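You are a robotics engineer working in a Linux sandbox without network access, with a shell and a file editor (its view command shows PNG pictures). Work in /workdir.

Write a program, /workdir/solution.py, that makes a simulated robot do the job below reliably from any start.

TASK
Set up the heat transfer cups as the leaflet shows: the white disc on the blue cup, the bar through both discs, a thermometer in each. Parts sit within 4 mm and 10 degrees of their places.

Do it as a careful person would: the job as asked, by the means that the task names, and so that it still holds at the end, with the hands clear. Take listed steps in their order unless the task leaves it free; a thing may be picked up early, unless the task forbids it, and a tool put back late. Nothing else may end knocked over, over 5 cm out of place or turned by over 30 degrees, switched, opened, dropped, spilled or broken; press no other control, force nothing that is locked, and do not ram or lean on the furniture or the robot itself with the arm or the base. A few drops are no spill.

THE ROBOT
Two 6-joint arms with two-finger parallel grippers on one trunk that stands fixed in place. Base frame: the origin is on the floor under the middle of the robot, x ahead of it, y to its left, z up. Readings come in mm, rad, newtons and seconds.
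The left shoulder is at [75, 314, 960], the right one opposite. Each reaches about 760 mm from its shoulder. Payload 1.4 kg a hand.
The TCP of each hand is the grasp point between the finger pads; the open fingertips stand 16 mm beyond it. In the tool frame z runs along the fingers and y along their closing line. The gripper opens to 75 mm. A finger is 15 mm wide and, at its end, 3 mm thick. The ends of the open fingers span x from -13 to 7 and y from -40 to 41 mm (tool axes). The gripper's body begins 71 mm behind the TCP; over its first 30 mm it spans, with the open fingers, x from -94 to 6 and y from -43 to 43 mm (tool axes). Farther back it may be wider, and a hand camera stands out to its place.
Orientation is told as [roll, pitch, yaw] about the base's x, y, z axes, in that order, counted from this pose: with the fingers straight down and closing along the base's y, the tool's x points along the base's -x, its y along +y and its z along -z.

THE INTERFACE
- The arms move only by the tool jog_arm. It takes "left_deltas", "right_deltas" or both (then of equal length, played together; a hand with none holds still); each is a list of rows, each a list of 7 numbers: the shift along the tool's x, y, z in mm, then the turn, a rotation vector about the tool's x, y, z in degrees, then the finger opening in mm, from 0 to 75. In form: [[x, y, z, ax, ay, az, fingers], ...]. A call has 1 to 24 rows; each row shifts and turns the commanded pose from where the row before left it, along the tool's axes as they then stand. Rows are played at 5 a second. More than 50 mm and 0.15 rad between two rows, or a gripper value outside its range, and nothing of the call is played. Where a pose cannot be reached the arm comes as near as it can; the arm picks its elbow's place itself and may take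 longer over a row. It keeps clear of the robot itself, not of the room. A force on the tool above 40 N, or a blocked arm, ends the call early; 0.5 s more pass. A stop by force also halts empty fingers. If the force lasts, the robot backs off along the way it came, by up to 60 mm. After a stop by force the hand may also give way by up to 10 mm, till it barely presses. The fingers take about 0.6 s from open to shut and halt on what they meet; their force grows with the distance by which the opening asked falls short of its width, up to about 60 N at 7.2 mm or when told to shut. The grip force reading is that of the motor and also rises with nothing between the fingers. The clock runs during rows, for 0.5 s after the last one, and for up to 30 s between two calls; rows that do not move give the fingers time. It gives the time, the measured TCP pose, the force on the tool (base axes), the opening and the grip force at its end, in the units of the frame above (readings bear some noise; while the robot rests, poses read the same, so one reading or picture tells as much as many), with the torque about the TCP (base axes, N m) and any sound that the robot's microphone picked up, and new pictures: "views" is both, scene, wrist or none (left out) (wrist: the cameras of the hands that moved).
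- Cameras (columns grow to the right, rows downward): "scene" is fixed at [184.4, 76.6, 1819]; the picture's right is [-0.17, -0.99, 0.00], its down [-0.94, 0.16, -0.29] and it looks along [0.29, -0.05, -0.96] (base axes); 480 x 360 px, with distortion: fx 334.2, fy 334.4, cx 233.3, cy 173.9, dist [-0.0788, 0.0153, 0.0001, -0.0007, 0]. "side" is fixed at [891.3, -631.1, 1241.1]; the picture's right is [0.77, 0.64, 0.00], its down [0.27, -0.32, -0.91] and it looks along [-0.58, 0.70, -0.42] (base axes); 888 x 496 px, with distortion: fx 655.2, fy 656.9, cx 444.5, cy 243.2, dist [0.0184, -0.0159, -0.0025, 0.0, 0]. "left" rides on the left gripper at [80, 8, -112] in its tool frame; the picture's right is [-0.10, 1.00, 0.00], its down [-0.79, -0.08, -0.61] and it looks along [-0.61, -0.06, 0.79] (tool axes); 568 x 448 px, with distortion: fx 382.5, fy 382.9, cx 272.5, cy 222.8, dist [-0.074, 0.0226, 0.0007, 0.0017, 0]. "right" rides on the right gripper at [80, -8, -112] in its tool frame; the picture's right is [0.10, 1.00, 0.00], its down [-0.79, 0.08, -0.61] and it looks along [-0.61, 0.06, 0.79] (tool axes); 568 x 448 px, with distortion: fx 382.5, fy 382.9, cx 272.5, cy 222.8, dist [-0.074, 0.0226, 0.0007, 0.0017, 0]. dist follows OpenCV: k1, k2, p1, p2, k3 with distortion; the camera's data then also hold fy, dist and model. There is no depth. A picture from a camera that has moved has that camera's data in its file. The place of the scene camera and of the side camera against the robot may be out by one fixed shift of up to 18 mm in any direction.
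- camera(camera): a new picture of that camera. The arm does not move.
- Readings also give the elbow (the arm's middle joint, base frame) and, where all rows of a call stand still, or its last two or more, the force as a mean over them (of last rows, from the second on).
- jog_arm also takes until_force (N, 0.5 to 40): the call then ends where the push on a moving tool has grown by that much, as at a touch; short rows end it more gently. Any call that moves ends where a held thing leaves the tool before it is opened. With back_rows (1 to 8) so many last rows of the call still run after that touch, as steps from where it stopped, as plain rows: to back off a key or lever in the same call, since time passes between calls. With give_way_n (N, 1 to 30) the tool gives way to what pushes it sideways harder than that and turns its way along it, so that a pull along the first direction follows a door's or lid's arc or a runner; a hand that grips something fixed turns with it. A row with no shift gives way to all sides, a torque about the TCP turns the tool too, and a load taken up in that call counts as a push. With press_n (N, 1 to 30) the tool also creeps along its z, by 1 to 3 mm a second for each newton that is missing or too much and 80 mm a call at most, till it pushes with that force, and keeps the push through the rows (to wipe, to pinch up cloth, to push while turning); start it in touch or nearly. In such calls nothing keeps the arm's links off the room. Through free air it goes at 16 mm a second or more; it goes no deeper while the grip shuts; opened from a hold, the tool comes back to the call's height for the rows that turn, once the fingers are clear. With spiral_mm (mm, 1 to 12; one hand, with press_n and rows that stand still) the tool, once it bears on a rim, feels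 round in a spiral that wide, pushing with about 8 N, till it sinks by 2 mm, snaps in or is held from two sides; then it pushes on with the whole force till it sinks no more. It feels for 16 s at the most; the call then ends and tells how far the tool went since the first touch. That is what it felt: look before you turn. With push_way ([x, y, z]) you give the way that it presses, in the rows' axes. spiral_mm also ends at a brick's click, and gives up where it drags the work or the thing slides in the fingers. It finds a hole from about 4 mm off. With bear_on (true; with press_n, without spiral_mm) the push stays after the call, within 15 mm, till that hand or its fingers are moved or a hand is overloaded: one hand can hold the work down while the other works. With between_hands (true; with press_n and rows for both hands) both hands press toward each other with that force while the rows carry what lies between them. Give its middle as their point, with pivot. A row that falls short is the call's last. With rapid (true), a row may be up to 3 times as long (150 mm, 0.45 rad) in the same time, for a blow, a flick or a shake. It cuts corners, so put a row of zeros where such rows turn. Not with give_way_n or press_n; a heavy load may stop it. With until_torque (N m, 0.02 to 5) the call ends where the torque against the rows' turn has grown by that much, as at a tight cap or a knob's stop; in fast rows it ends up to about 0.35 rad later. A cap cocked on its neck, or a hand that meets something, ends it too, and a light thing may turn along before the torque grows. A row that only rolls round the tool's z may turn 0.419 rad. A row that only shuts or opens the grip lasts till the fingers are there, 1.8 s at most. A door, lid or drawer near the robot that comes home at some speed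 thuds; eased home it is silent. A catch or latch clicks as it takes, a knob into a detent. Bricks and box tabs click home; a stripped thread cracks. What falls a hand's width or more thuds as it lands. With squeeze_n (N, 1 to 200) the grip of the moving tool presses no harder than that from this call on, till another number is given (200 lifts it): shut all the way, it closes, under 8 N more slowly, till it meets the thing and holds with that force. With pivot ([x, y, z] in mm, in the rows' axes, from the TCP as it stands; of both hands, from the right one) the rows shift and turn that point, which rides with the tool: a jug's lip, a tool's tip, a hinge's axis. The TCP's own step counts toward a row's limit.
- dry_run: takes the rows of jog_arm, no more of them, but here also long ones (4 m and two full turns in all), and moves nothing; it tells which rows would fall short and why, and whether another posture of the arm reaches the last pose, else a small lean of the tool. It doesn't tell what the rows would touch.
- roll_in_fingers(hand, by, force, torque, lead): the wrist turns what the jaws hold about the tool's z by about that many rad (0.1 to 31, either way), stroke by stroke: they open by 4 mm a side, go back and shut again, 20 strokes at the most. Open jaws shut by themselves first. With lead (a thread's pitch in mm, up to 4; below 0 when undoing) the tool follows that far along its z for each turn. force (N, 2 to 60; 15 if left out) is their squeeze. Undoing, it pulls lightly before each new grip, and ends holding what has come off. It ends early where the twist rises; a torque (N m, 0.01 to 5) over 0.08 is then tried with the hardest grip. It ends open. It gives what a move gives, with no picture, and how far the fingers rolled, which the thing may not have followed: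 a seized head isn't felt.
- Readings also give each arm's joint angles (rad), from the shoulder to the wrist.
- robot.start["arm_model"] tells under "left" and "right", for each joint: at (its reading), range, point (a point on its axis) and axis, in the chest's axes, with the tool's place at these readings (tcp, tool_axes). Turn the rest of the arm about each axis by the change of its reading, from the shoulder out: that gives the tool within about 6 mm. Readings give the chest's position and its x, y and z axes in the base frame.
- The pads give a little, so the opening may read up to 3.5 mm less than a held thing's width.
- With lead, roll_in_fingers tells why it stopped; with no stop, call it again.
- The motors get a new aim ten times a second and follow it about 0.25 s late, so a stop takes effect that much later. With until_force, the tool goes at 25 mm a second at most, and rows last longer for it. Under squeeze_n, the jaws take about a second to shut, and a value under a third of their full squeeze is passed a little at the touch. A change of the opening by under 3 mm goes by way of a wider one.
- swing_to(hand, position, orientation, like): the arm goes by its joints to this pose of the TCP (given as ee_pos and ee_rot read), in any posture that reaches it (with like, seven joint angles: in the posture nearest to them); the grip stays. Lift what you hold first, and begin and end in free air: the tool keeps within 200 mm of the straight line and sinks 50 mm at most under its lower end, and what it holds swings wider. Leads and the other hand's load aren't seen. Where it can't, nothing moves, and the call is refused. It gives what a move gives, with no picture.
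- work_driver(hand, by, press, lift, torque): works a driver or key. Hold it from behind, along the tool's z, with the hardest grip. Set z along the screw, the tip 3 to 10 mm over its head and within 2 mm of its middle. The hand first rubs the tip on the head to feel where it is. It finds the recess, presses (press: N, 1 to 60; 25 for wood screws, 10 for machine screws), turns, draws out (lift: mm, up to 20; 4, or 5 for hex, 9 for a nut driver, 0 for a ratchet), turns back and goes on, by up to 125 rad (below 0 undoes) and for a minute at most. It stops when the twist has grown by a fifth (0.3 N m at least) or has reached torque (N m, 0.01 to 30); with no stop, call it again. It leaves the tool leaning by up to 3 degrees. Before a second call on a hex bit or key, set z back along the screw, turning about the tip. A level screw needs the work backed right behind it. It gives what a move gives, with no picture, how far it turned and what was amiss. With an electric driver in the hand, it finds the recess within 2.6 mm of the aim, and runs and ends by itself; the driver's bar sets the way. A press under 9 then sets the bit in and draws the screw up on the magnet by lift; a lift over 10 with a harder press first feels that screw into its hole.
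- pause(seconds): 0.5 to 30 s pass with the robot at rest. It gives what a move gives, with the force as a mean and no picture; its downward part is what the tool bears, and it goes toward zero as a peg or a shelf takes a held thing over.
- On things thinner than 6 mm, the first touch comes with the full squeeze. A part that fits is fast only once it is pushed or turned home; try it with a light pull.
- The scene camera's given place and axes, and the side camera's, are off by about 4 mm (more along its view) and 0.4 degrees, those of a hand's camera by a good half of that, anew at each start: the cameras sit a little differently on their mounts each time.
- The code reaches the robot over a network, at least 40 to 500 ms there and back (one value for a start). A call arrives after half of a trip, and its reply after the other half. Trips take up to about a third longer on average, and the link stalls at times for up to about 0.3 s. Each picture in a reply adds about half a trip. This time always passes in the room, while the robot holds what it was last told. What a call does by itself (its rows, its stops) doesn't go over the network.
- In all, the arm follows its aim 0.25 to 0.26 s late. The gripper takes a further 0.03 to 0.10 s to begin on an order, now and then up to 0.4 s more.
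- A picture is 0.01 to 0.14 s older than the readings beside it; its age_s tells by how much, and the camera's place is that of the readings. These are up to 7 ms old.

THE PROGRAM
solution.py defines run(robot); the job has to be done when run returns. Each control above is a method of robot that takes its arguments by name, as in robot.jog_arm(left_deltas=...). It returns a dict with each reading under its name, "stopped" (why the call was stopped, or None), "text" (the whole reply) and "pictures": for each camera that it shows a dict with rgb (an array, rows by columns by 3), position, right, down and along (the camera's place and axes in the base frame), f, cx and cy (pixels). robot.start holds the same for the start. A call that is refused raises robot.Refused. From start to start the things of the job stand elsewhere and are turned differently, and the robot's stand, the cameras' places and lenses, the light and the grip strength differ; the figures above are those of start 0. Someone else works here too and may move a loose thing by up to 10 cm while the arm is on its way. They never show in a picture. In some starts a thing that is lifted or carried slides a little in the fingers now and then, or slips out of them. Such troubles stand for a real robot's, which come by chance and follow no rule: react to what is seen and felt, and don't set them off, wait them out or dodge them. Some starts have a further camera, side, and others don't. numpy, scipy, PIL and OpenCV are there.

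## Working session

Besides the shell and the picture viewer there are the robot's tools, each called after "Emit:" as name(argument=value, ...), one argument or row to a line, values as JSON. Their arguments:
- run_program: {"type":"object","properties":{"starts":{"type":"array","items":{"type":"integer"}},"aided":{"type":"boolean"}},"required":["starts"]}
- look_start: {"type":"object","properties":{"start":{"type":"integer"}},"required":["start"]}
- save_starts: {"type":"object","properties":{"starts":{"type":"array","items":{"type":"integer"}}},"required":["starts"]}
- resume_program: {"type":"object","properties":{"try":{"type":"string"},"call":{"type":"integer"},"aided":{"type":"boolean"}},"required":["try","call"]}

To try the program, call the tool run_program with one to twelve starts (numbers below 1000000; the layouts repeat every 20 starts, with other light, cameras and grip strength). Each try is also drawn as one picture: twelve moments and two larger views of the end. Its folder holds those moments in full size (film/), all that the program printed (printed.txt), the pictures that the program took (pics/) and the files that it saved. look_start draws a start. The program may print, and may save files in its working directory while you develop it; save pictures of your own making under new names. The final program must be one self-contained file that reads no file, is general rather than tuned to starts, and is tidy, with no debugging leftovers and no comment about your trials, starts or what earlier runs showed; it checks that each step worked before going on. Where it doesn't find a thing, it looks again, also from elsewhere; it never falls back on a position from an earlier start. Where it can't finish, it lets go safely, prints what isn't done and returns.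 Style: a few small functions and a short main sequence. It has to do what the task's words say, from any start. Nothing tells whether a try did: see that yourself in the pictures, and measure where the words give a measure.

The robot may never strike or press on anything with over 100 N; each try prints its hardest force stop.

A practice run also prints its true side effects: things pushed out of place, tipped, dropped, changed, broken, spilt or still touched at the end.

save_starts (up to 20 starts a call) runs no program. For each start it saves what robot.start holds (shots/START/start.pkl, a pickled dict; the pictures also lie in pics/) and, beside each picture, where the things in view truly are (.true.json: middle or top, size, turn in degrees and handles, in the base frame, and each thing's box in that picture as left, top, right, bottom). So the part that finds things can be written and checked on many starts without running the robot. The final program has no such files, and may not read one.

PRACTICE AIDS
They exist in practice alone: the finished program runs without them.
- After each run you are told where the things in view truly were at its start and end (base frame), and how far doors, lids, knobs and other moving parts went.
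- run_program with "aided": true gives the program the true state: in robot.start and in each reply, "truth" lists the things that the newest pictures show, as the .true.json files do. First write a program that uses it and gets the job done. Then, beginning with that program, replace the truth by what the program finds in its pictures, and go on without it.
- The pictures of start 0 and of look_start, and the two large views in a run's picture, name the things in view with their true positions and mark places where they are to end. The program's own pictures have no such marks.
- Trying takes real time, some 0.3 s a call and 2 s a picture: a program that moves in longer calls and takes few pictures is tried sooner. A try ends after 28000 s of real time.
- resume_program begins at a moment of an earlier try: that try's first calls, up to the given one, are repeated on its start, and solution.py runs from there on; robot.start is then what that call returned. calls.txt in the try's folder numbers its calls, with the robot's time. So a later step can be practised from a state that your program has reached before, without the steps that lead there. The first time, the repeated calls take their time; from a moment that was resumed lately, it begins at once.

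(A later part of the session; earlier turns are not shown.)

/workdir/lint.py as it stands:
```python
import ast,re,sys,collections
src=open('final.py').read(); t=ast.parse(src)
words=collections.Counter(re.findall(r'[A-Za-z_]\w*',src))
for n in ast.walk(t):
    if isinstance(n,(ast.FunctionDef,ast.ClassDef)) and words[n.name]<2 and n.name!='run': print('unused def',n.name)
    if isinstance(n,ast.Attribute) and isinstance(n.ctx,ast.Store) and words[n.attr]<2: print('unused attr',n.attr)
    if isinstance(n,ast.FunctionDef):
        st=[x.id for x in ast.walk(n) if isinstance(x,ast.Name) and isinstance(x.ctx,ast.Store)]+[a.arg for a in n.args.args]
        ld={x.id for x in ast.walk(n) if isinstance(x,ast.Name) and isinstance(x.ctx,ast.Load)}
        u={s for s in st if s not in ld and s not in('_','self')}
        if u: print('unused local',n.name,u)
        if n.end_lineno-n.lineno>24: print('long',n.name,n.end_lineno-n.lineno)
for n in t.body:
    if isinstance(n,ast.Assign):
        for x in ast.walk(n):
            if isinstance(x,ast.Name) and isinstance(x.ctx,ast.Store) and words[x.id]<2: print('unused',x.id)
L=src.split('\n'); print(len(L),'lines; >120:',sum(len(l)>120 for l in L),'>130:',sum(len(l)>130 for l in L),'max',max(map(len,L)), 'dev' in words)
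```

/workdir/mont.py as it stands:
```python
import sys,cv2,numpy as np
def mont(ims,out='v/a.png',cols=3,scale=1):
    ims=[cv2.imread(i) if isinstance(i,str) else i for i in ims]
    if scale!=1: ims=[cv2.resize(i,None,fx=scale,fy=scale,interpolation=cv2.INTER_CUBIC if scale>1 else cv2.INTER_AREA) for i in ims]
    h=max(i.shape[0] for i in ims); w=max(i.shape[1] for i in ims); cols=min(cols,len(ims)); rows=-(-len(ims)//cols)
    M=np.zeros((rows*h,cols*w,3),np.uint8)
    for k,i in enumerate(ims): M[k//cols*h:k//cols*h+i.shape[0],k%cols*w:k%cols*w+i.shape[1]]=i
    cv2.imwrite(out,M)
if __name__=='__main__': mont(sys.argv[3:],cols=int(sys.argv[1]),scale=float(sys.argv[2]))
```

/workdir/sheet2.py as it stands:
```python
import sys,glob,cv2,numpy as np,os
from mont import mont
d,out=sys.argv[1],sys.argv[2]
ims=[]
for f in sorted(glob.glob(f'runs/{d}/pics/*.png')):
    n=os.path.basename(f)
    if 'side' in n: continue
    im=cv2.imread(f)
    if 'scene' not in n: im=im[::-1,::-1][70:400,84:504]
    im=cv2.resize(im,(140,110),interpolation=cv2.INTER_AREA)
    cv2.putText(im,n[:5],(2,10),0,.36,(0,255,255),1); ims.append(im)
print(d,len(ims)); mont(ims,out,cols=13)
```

View /workdir/v/a.png

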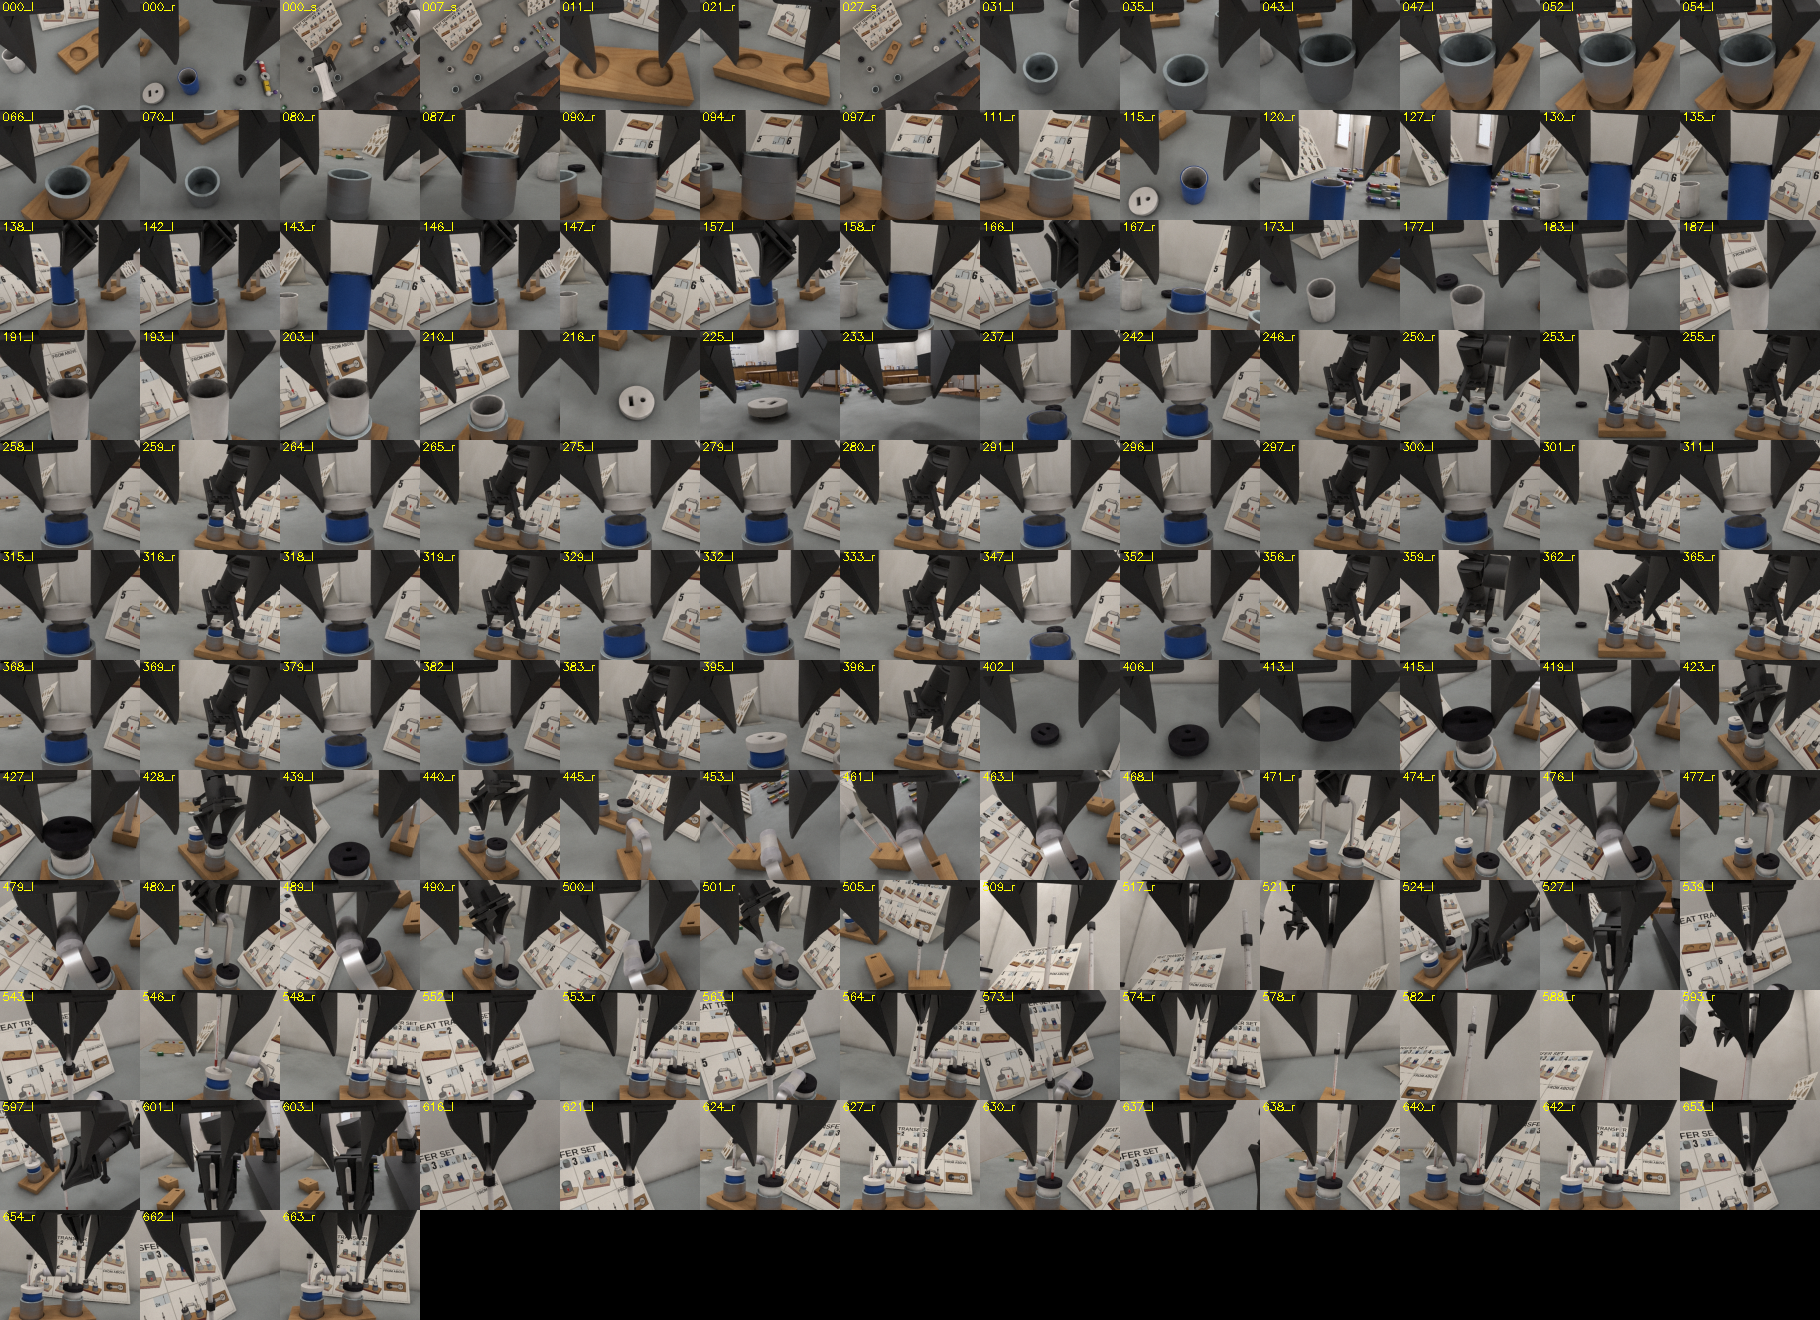

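View /workdir/v/b.png

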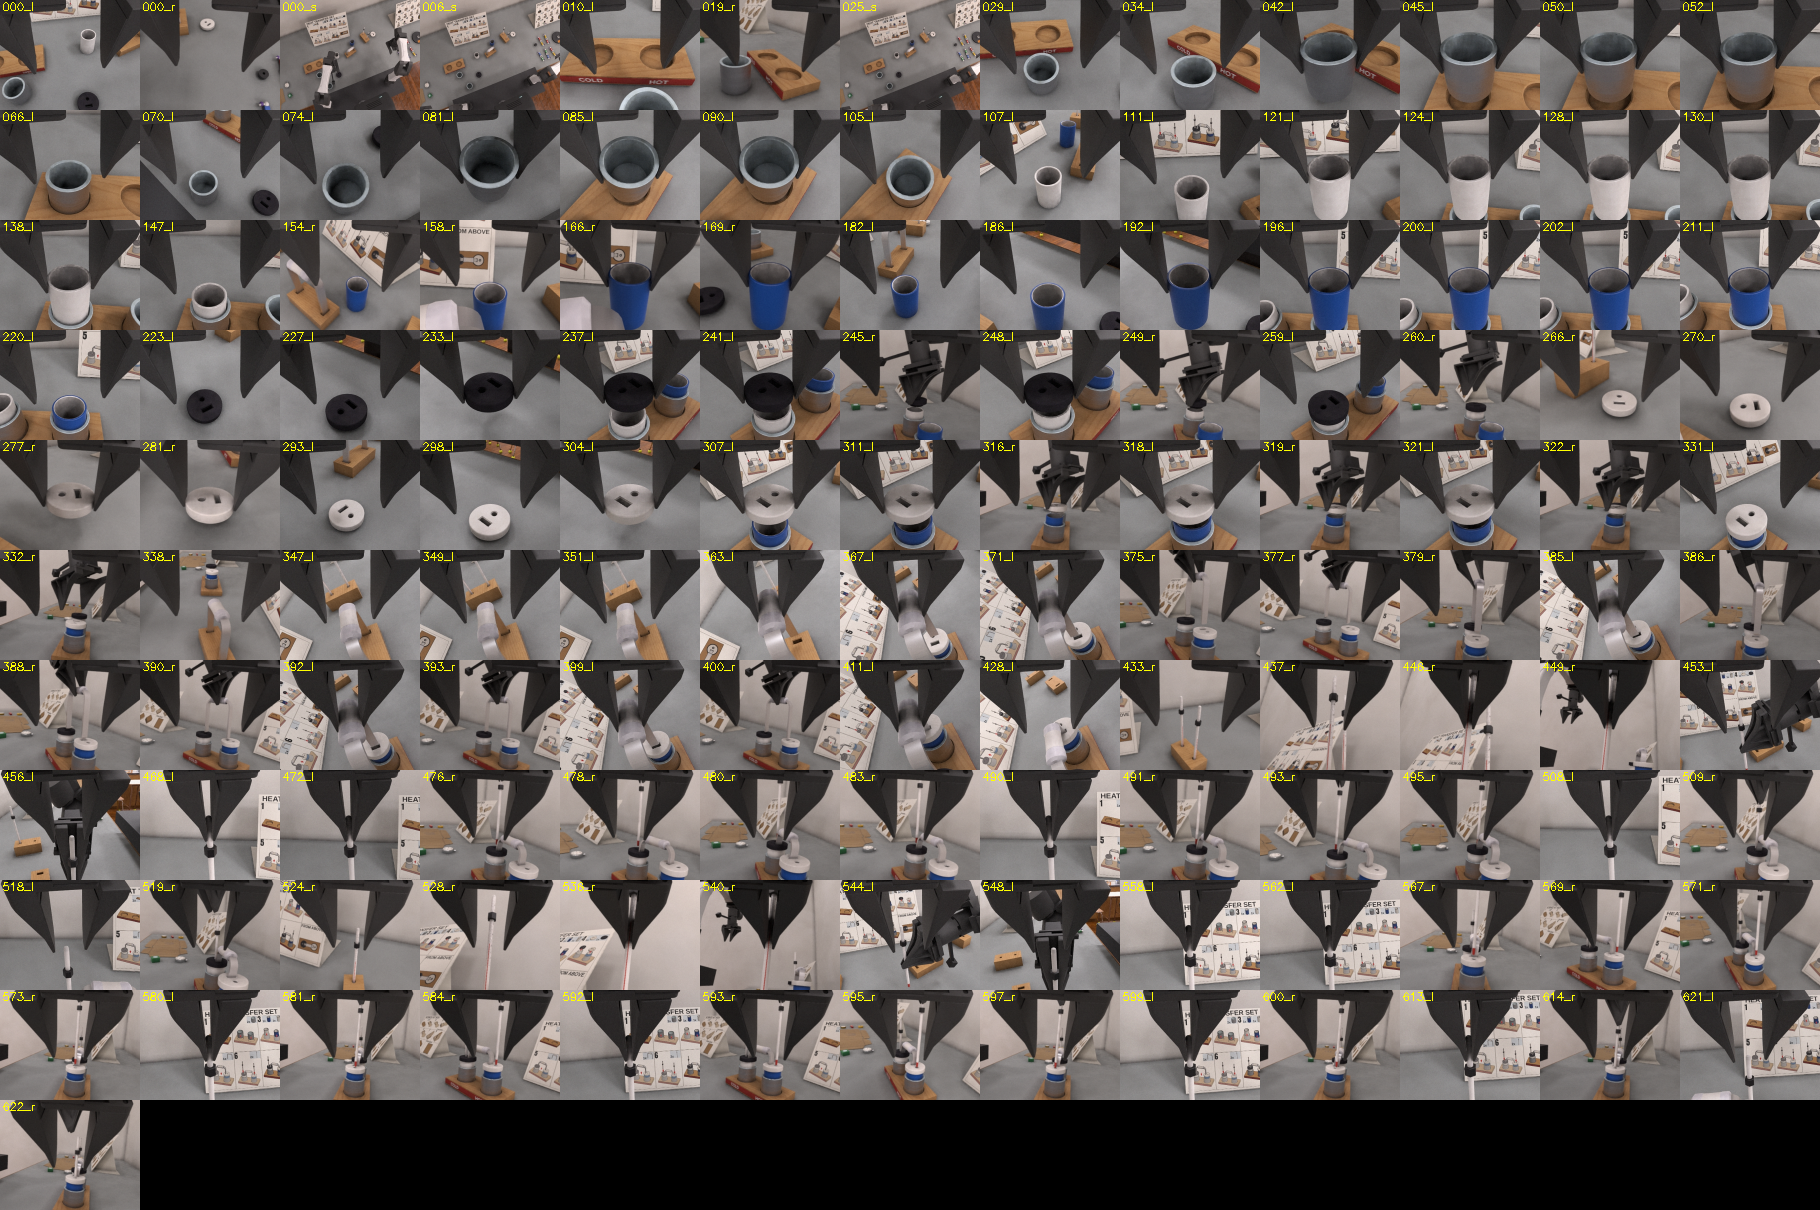

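```bash
cd /workdir; python sheet2.py 024_start240 v/a.png; python sheet2.py 025_start269 v/b.png
```

```text
024_start240 127
025_start269 110
```

View /workdir/v/a.png

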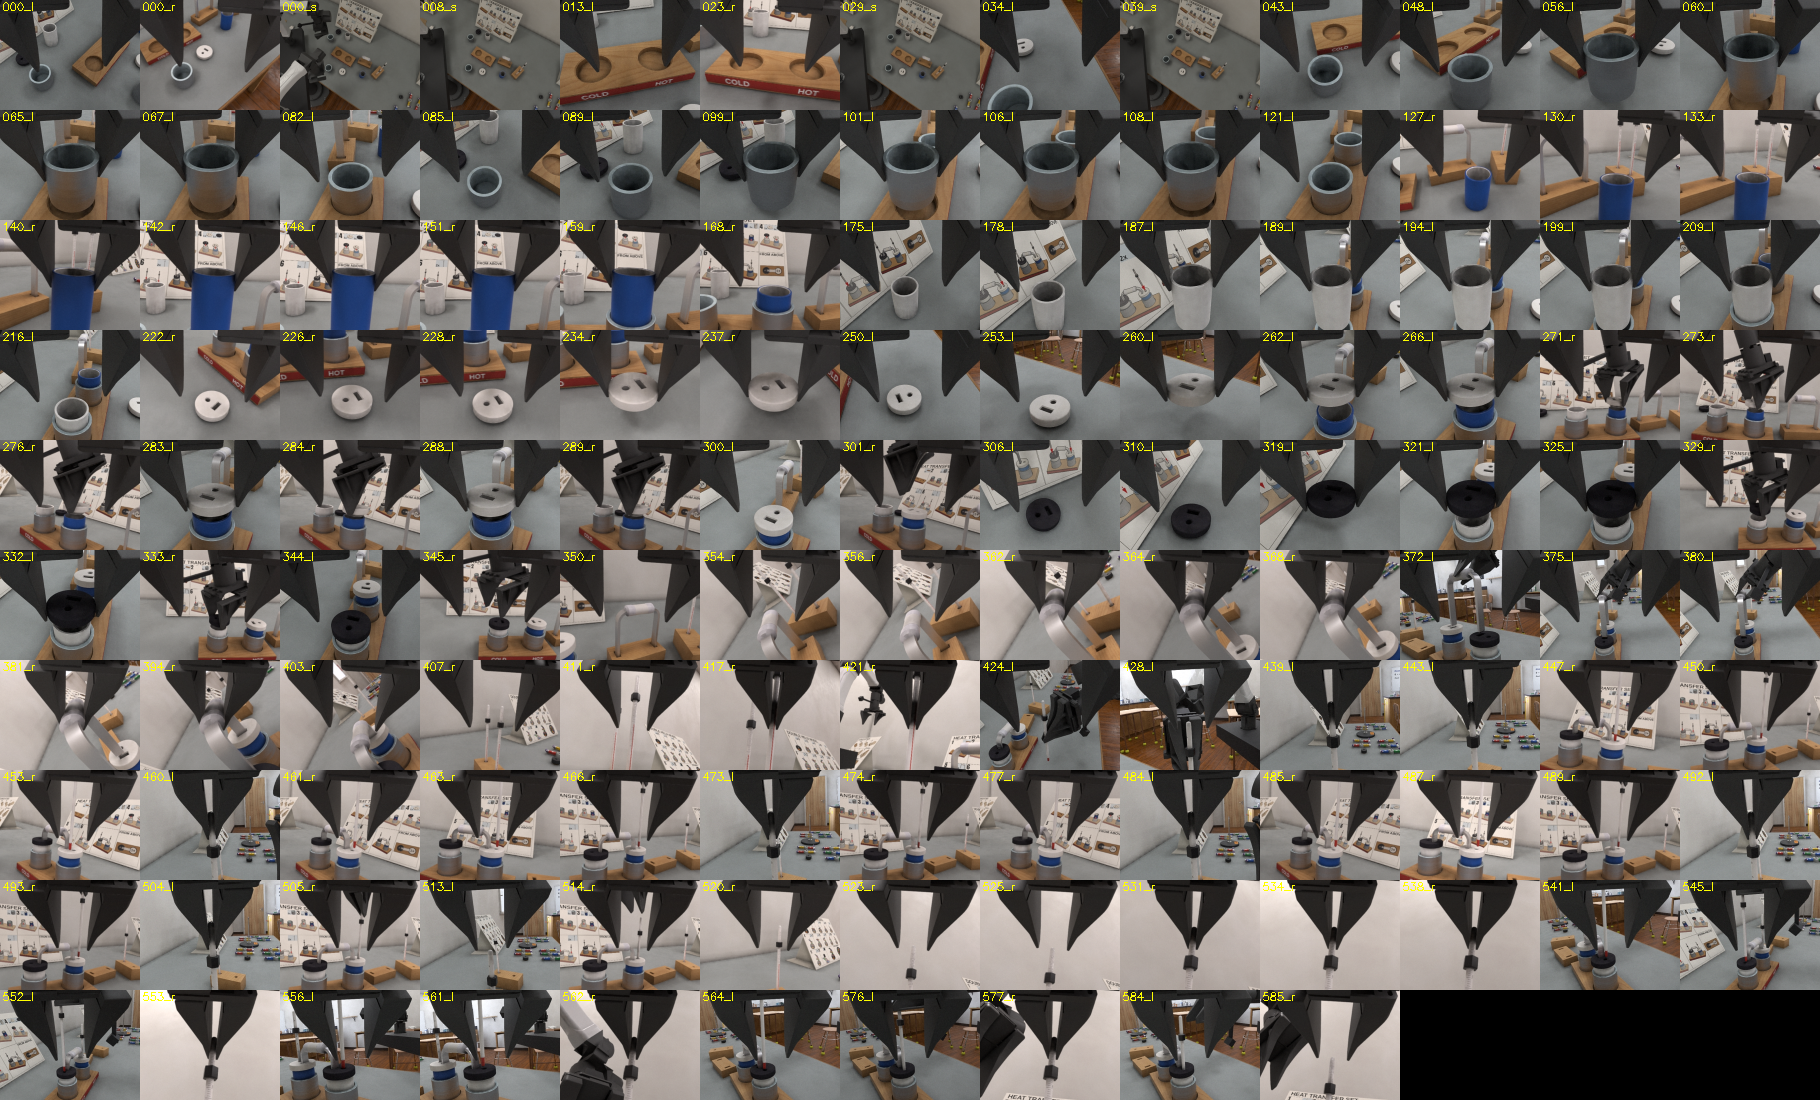

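View /workdir/v/b.png

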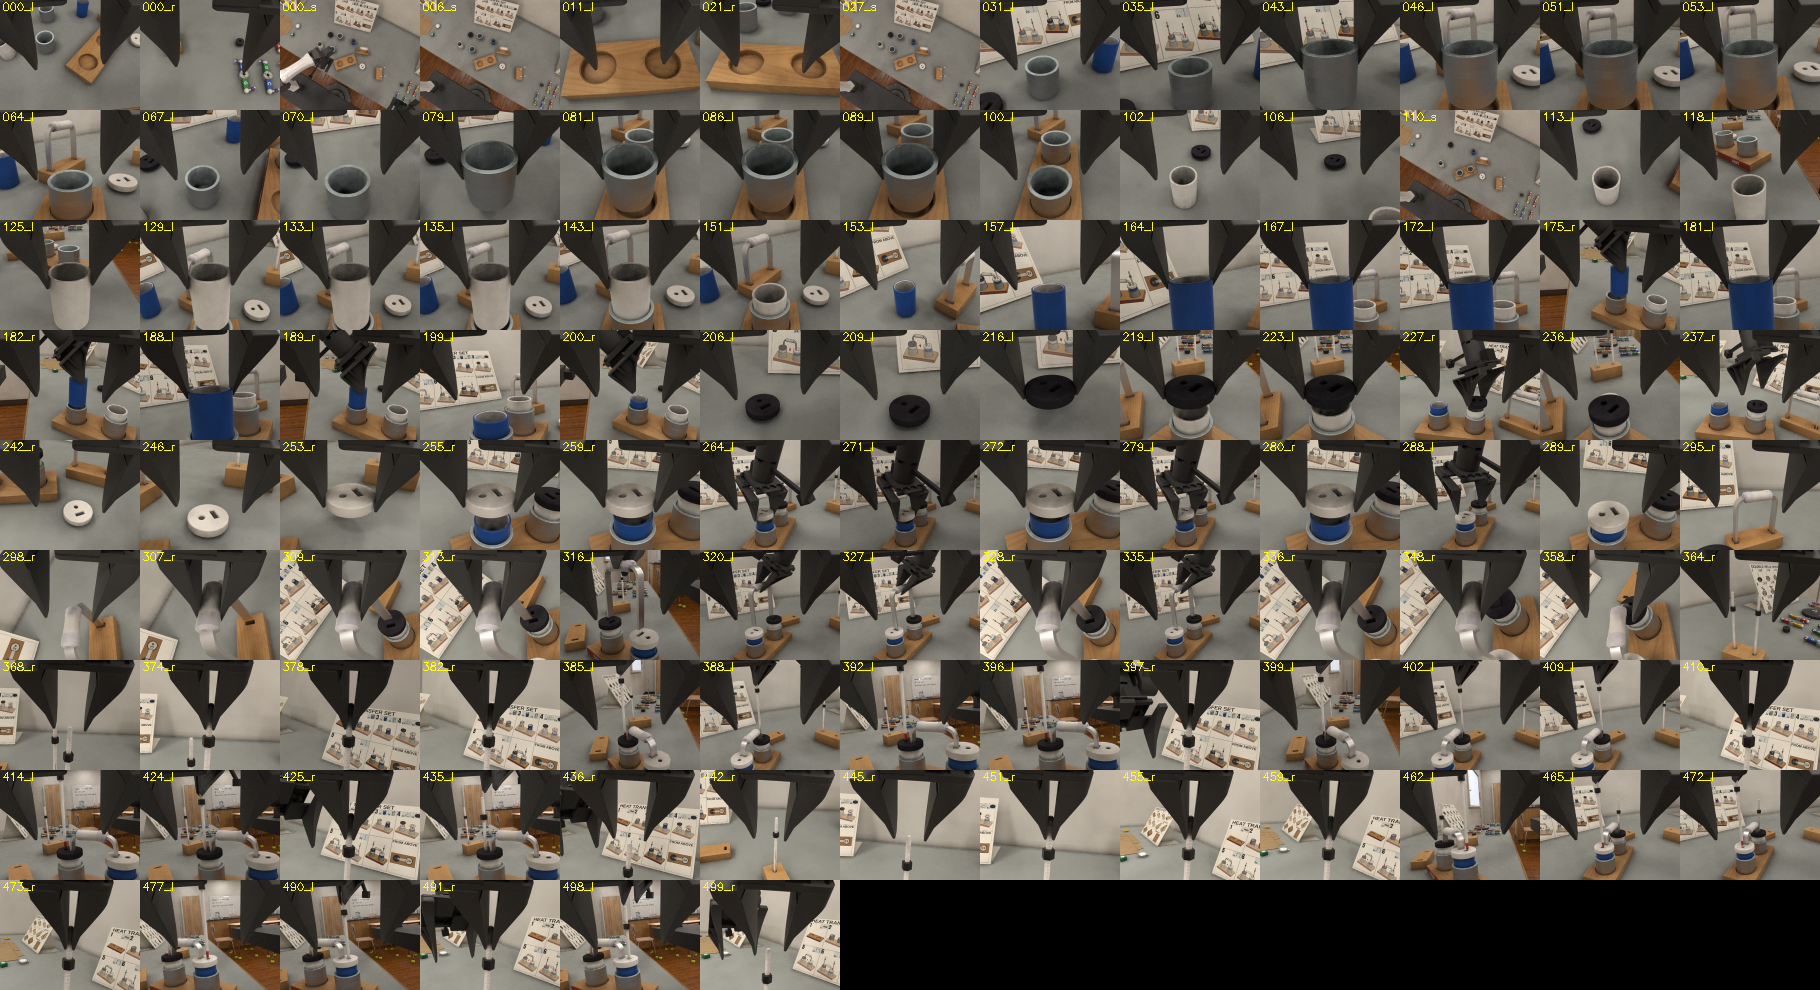

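```bash
cd /workdir; cmp solution.py runs/025_start255/solution.py && cmp solution.py runs/024_start229/solution.py && echo identical; grep -nE "^(import|from) |open\(|truth|dev\(" solution.py; python lint.py
```

```text
identical
2:from itertools import chain, product
4:import cv2
5:import numpy as np
6:from scipy.linalg import block_diag
7:from scipy.spatial import ConvexHull
8:from scipy.spatial.transform import Rotation
long seek 29
long fit_part 27
unused local edges {'eye'}
2114 lines; >120: 0 >130: 0 max 120 False
```

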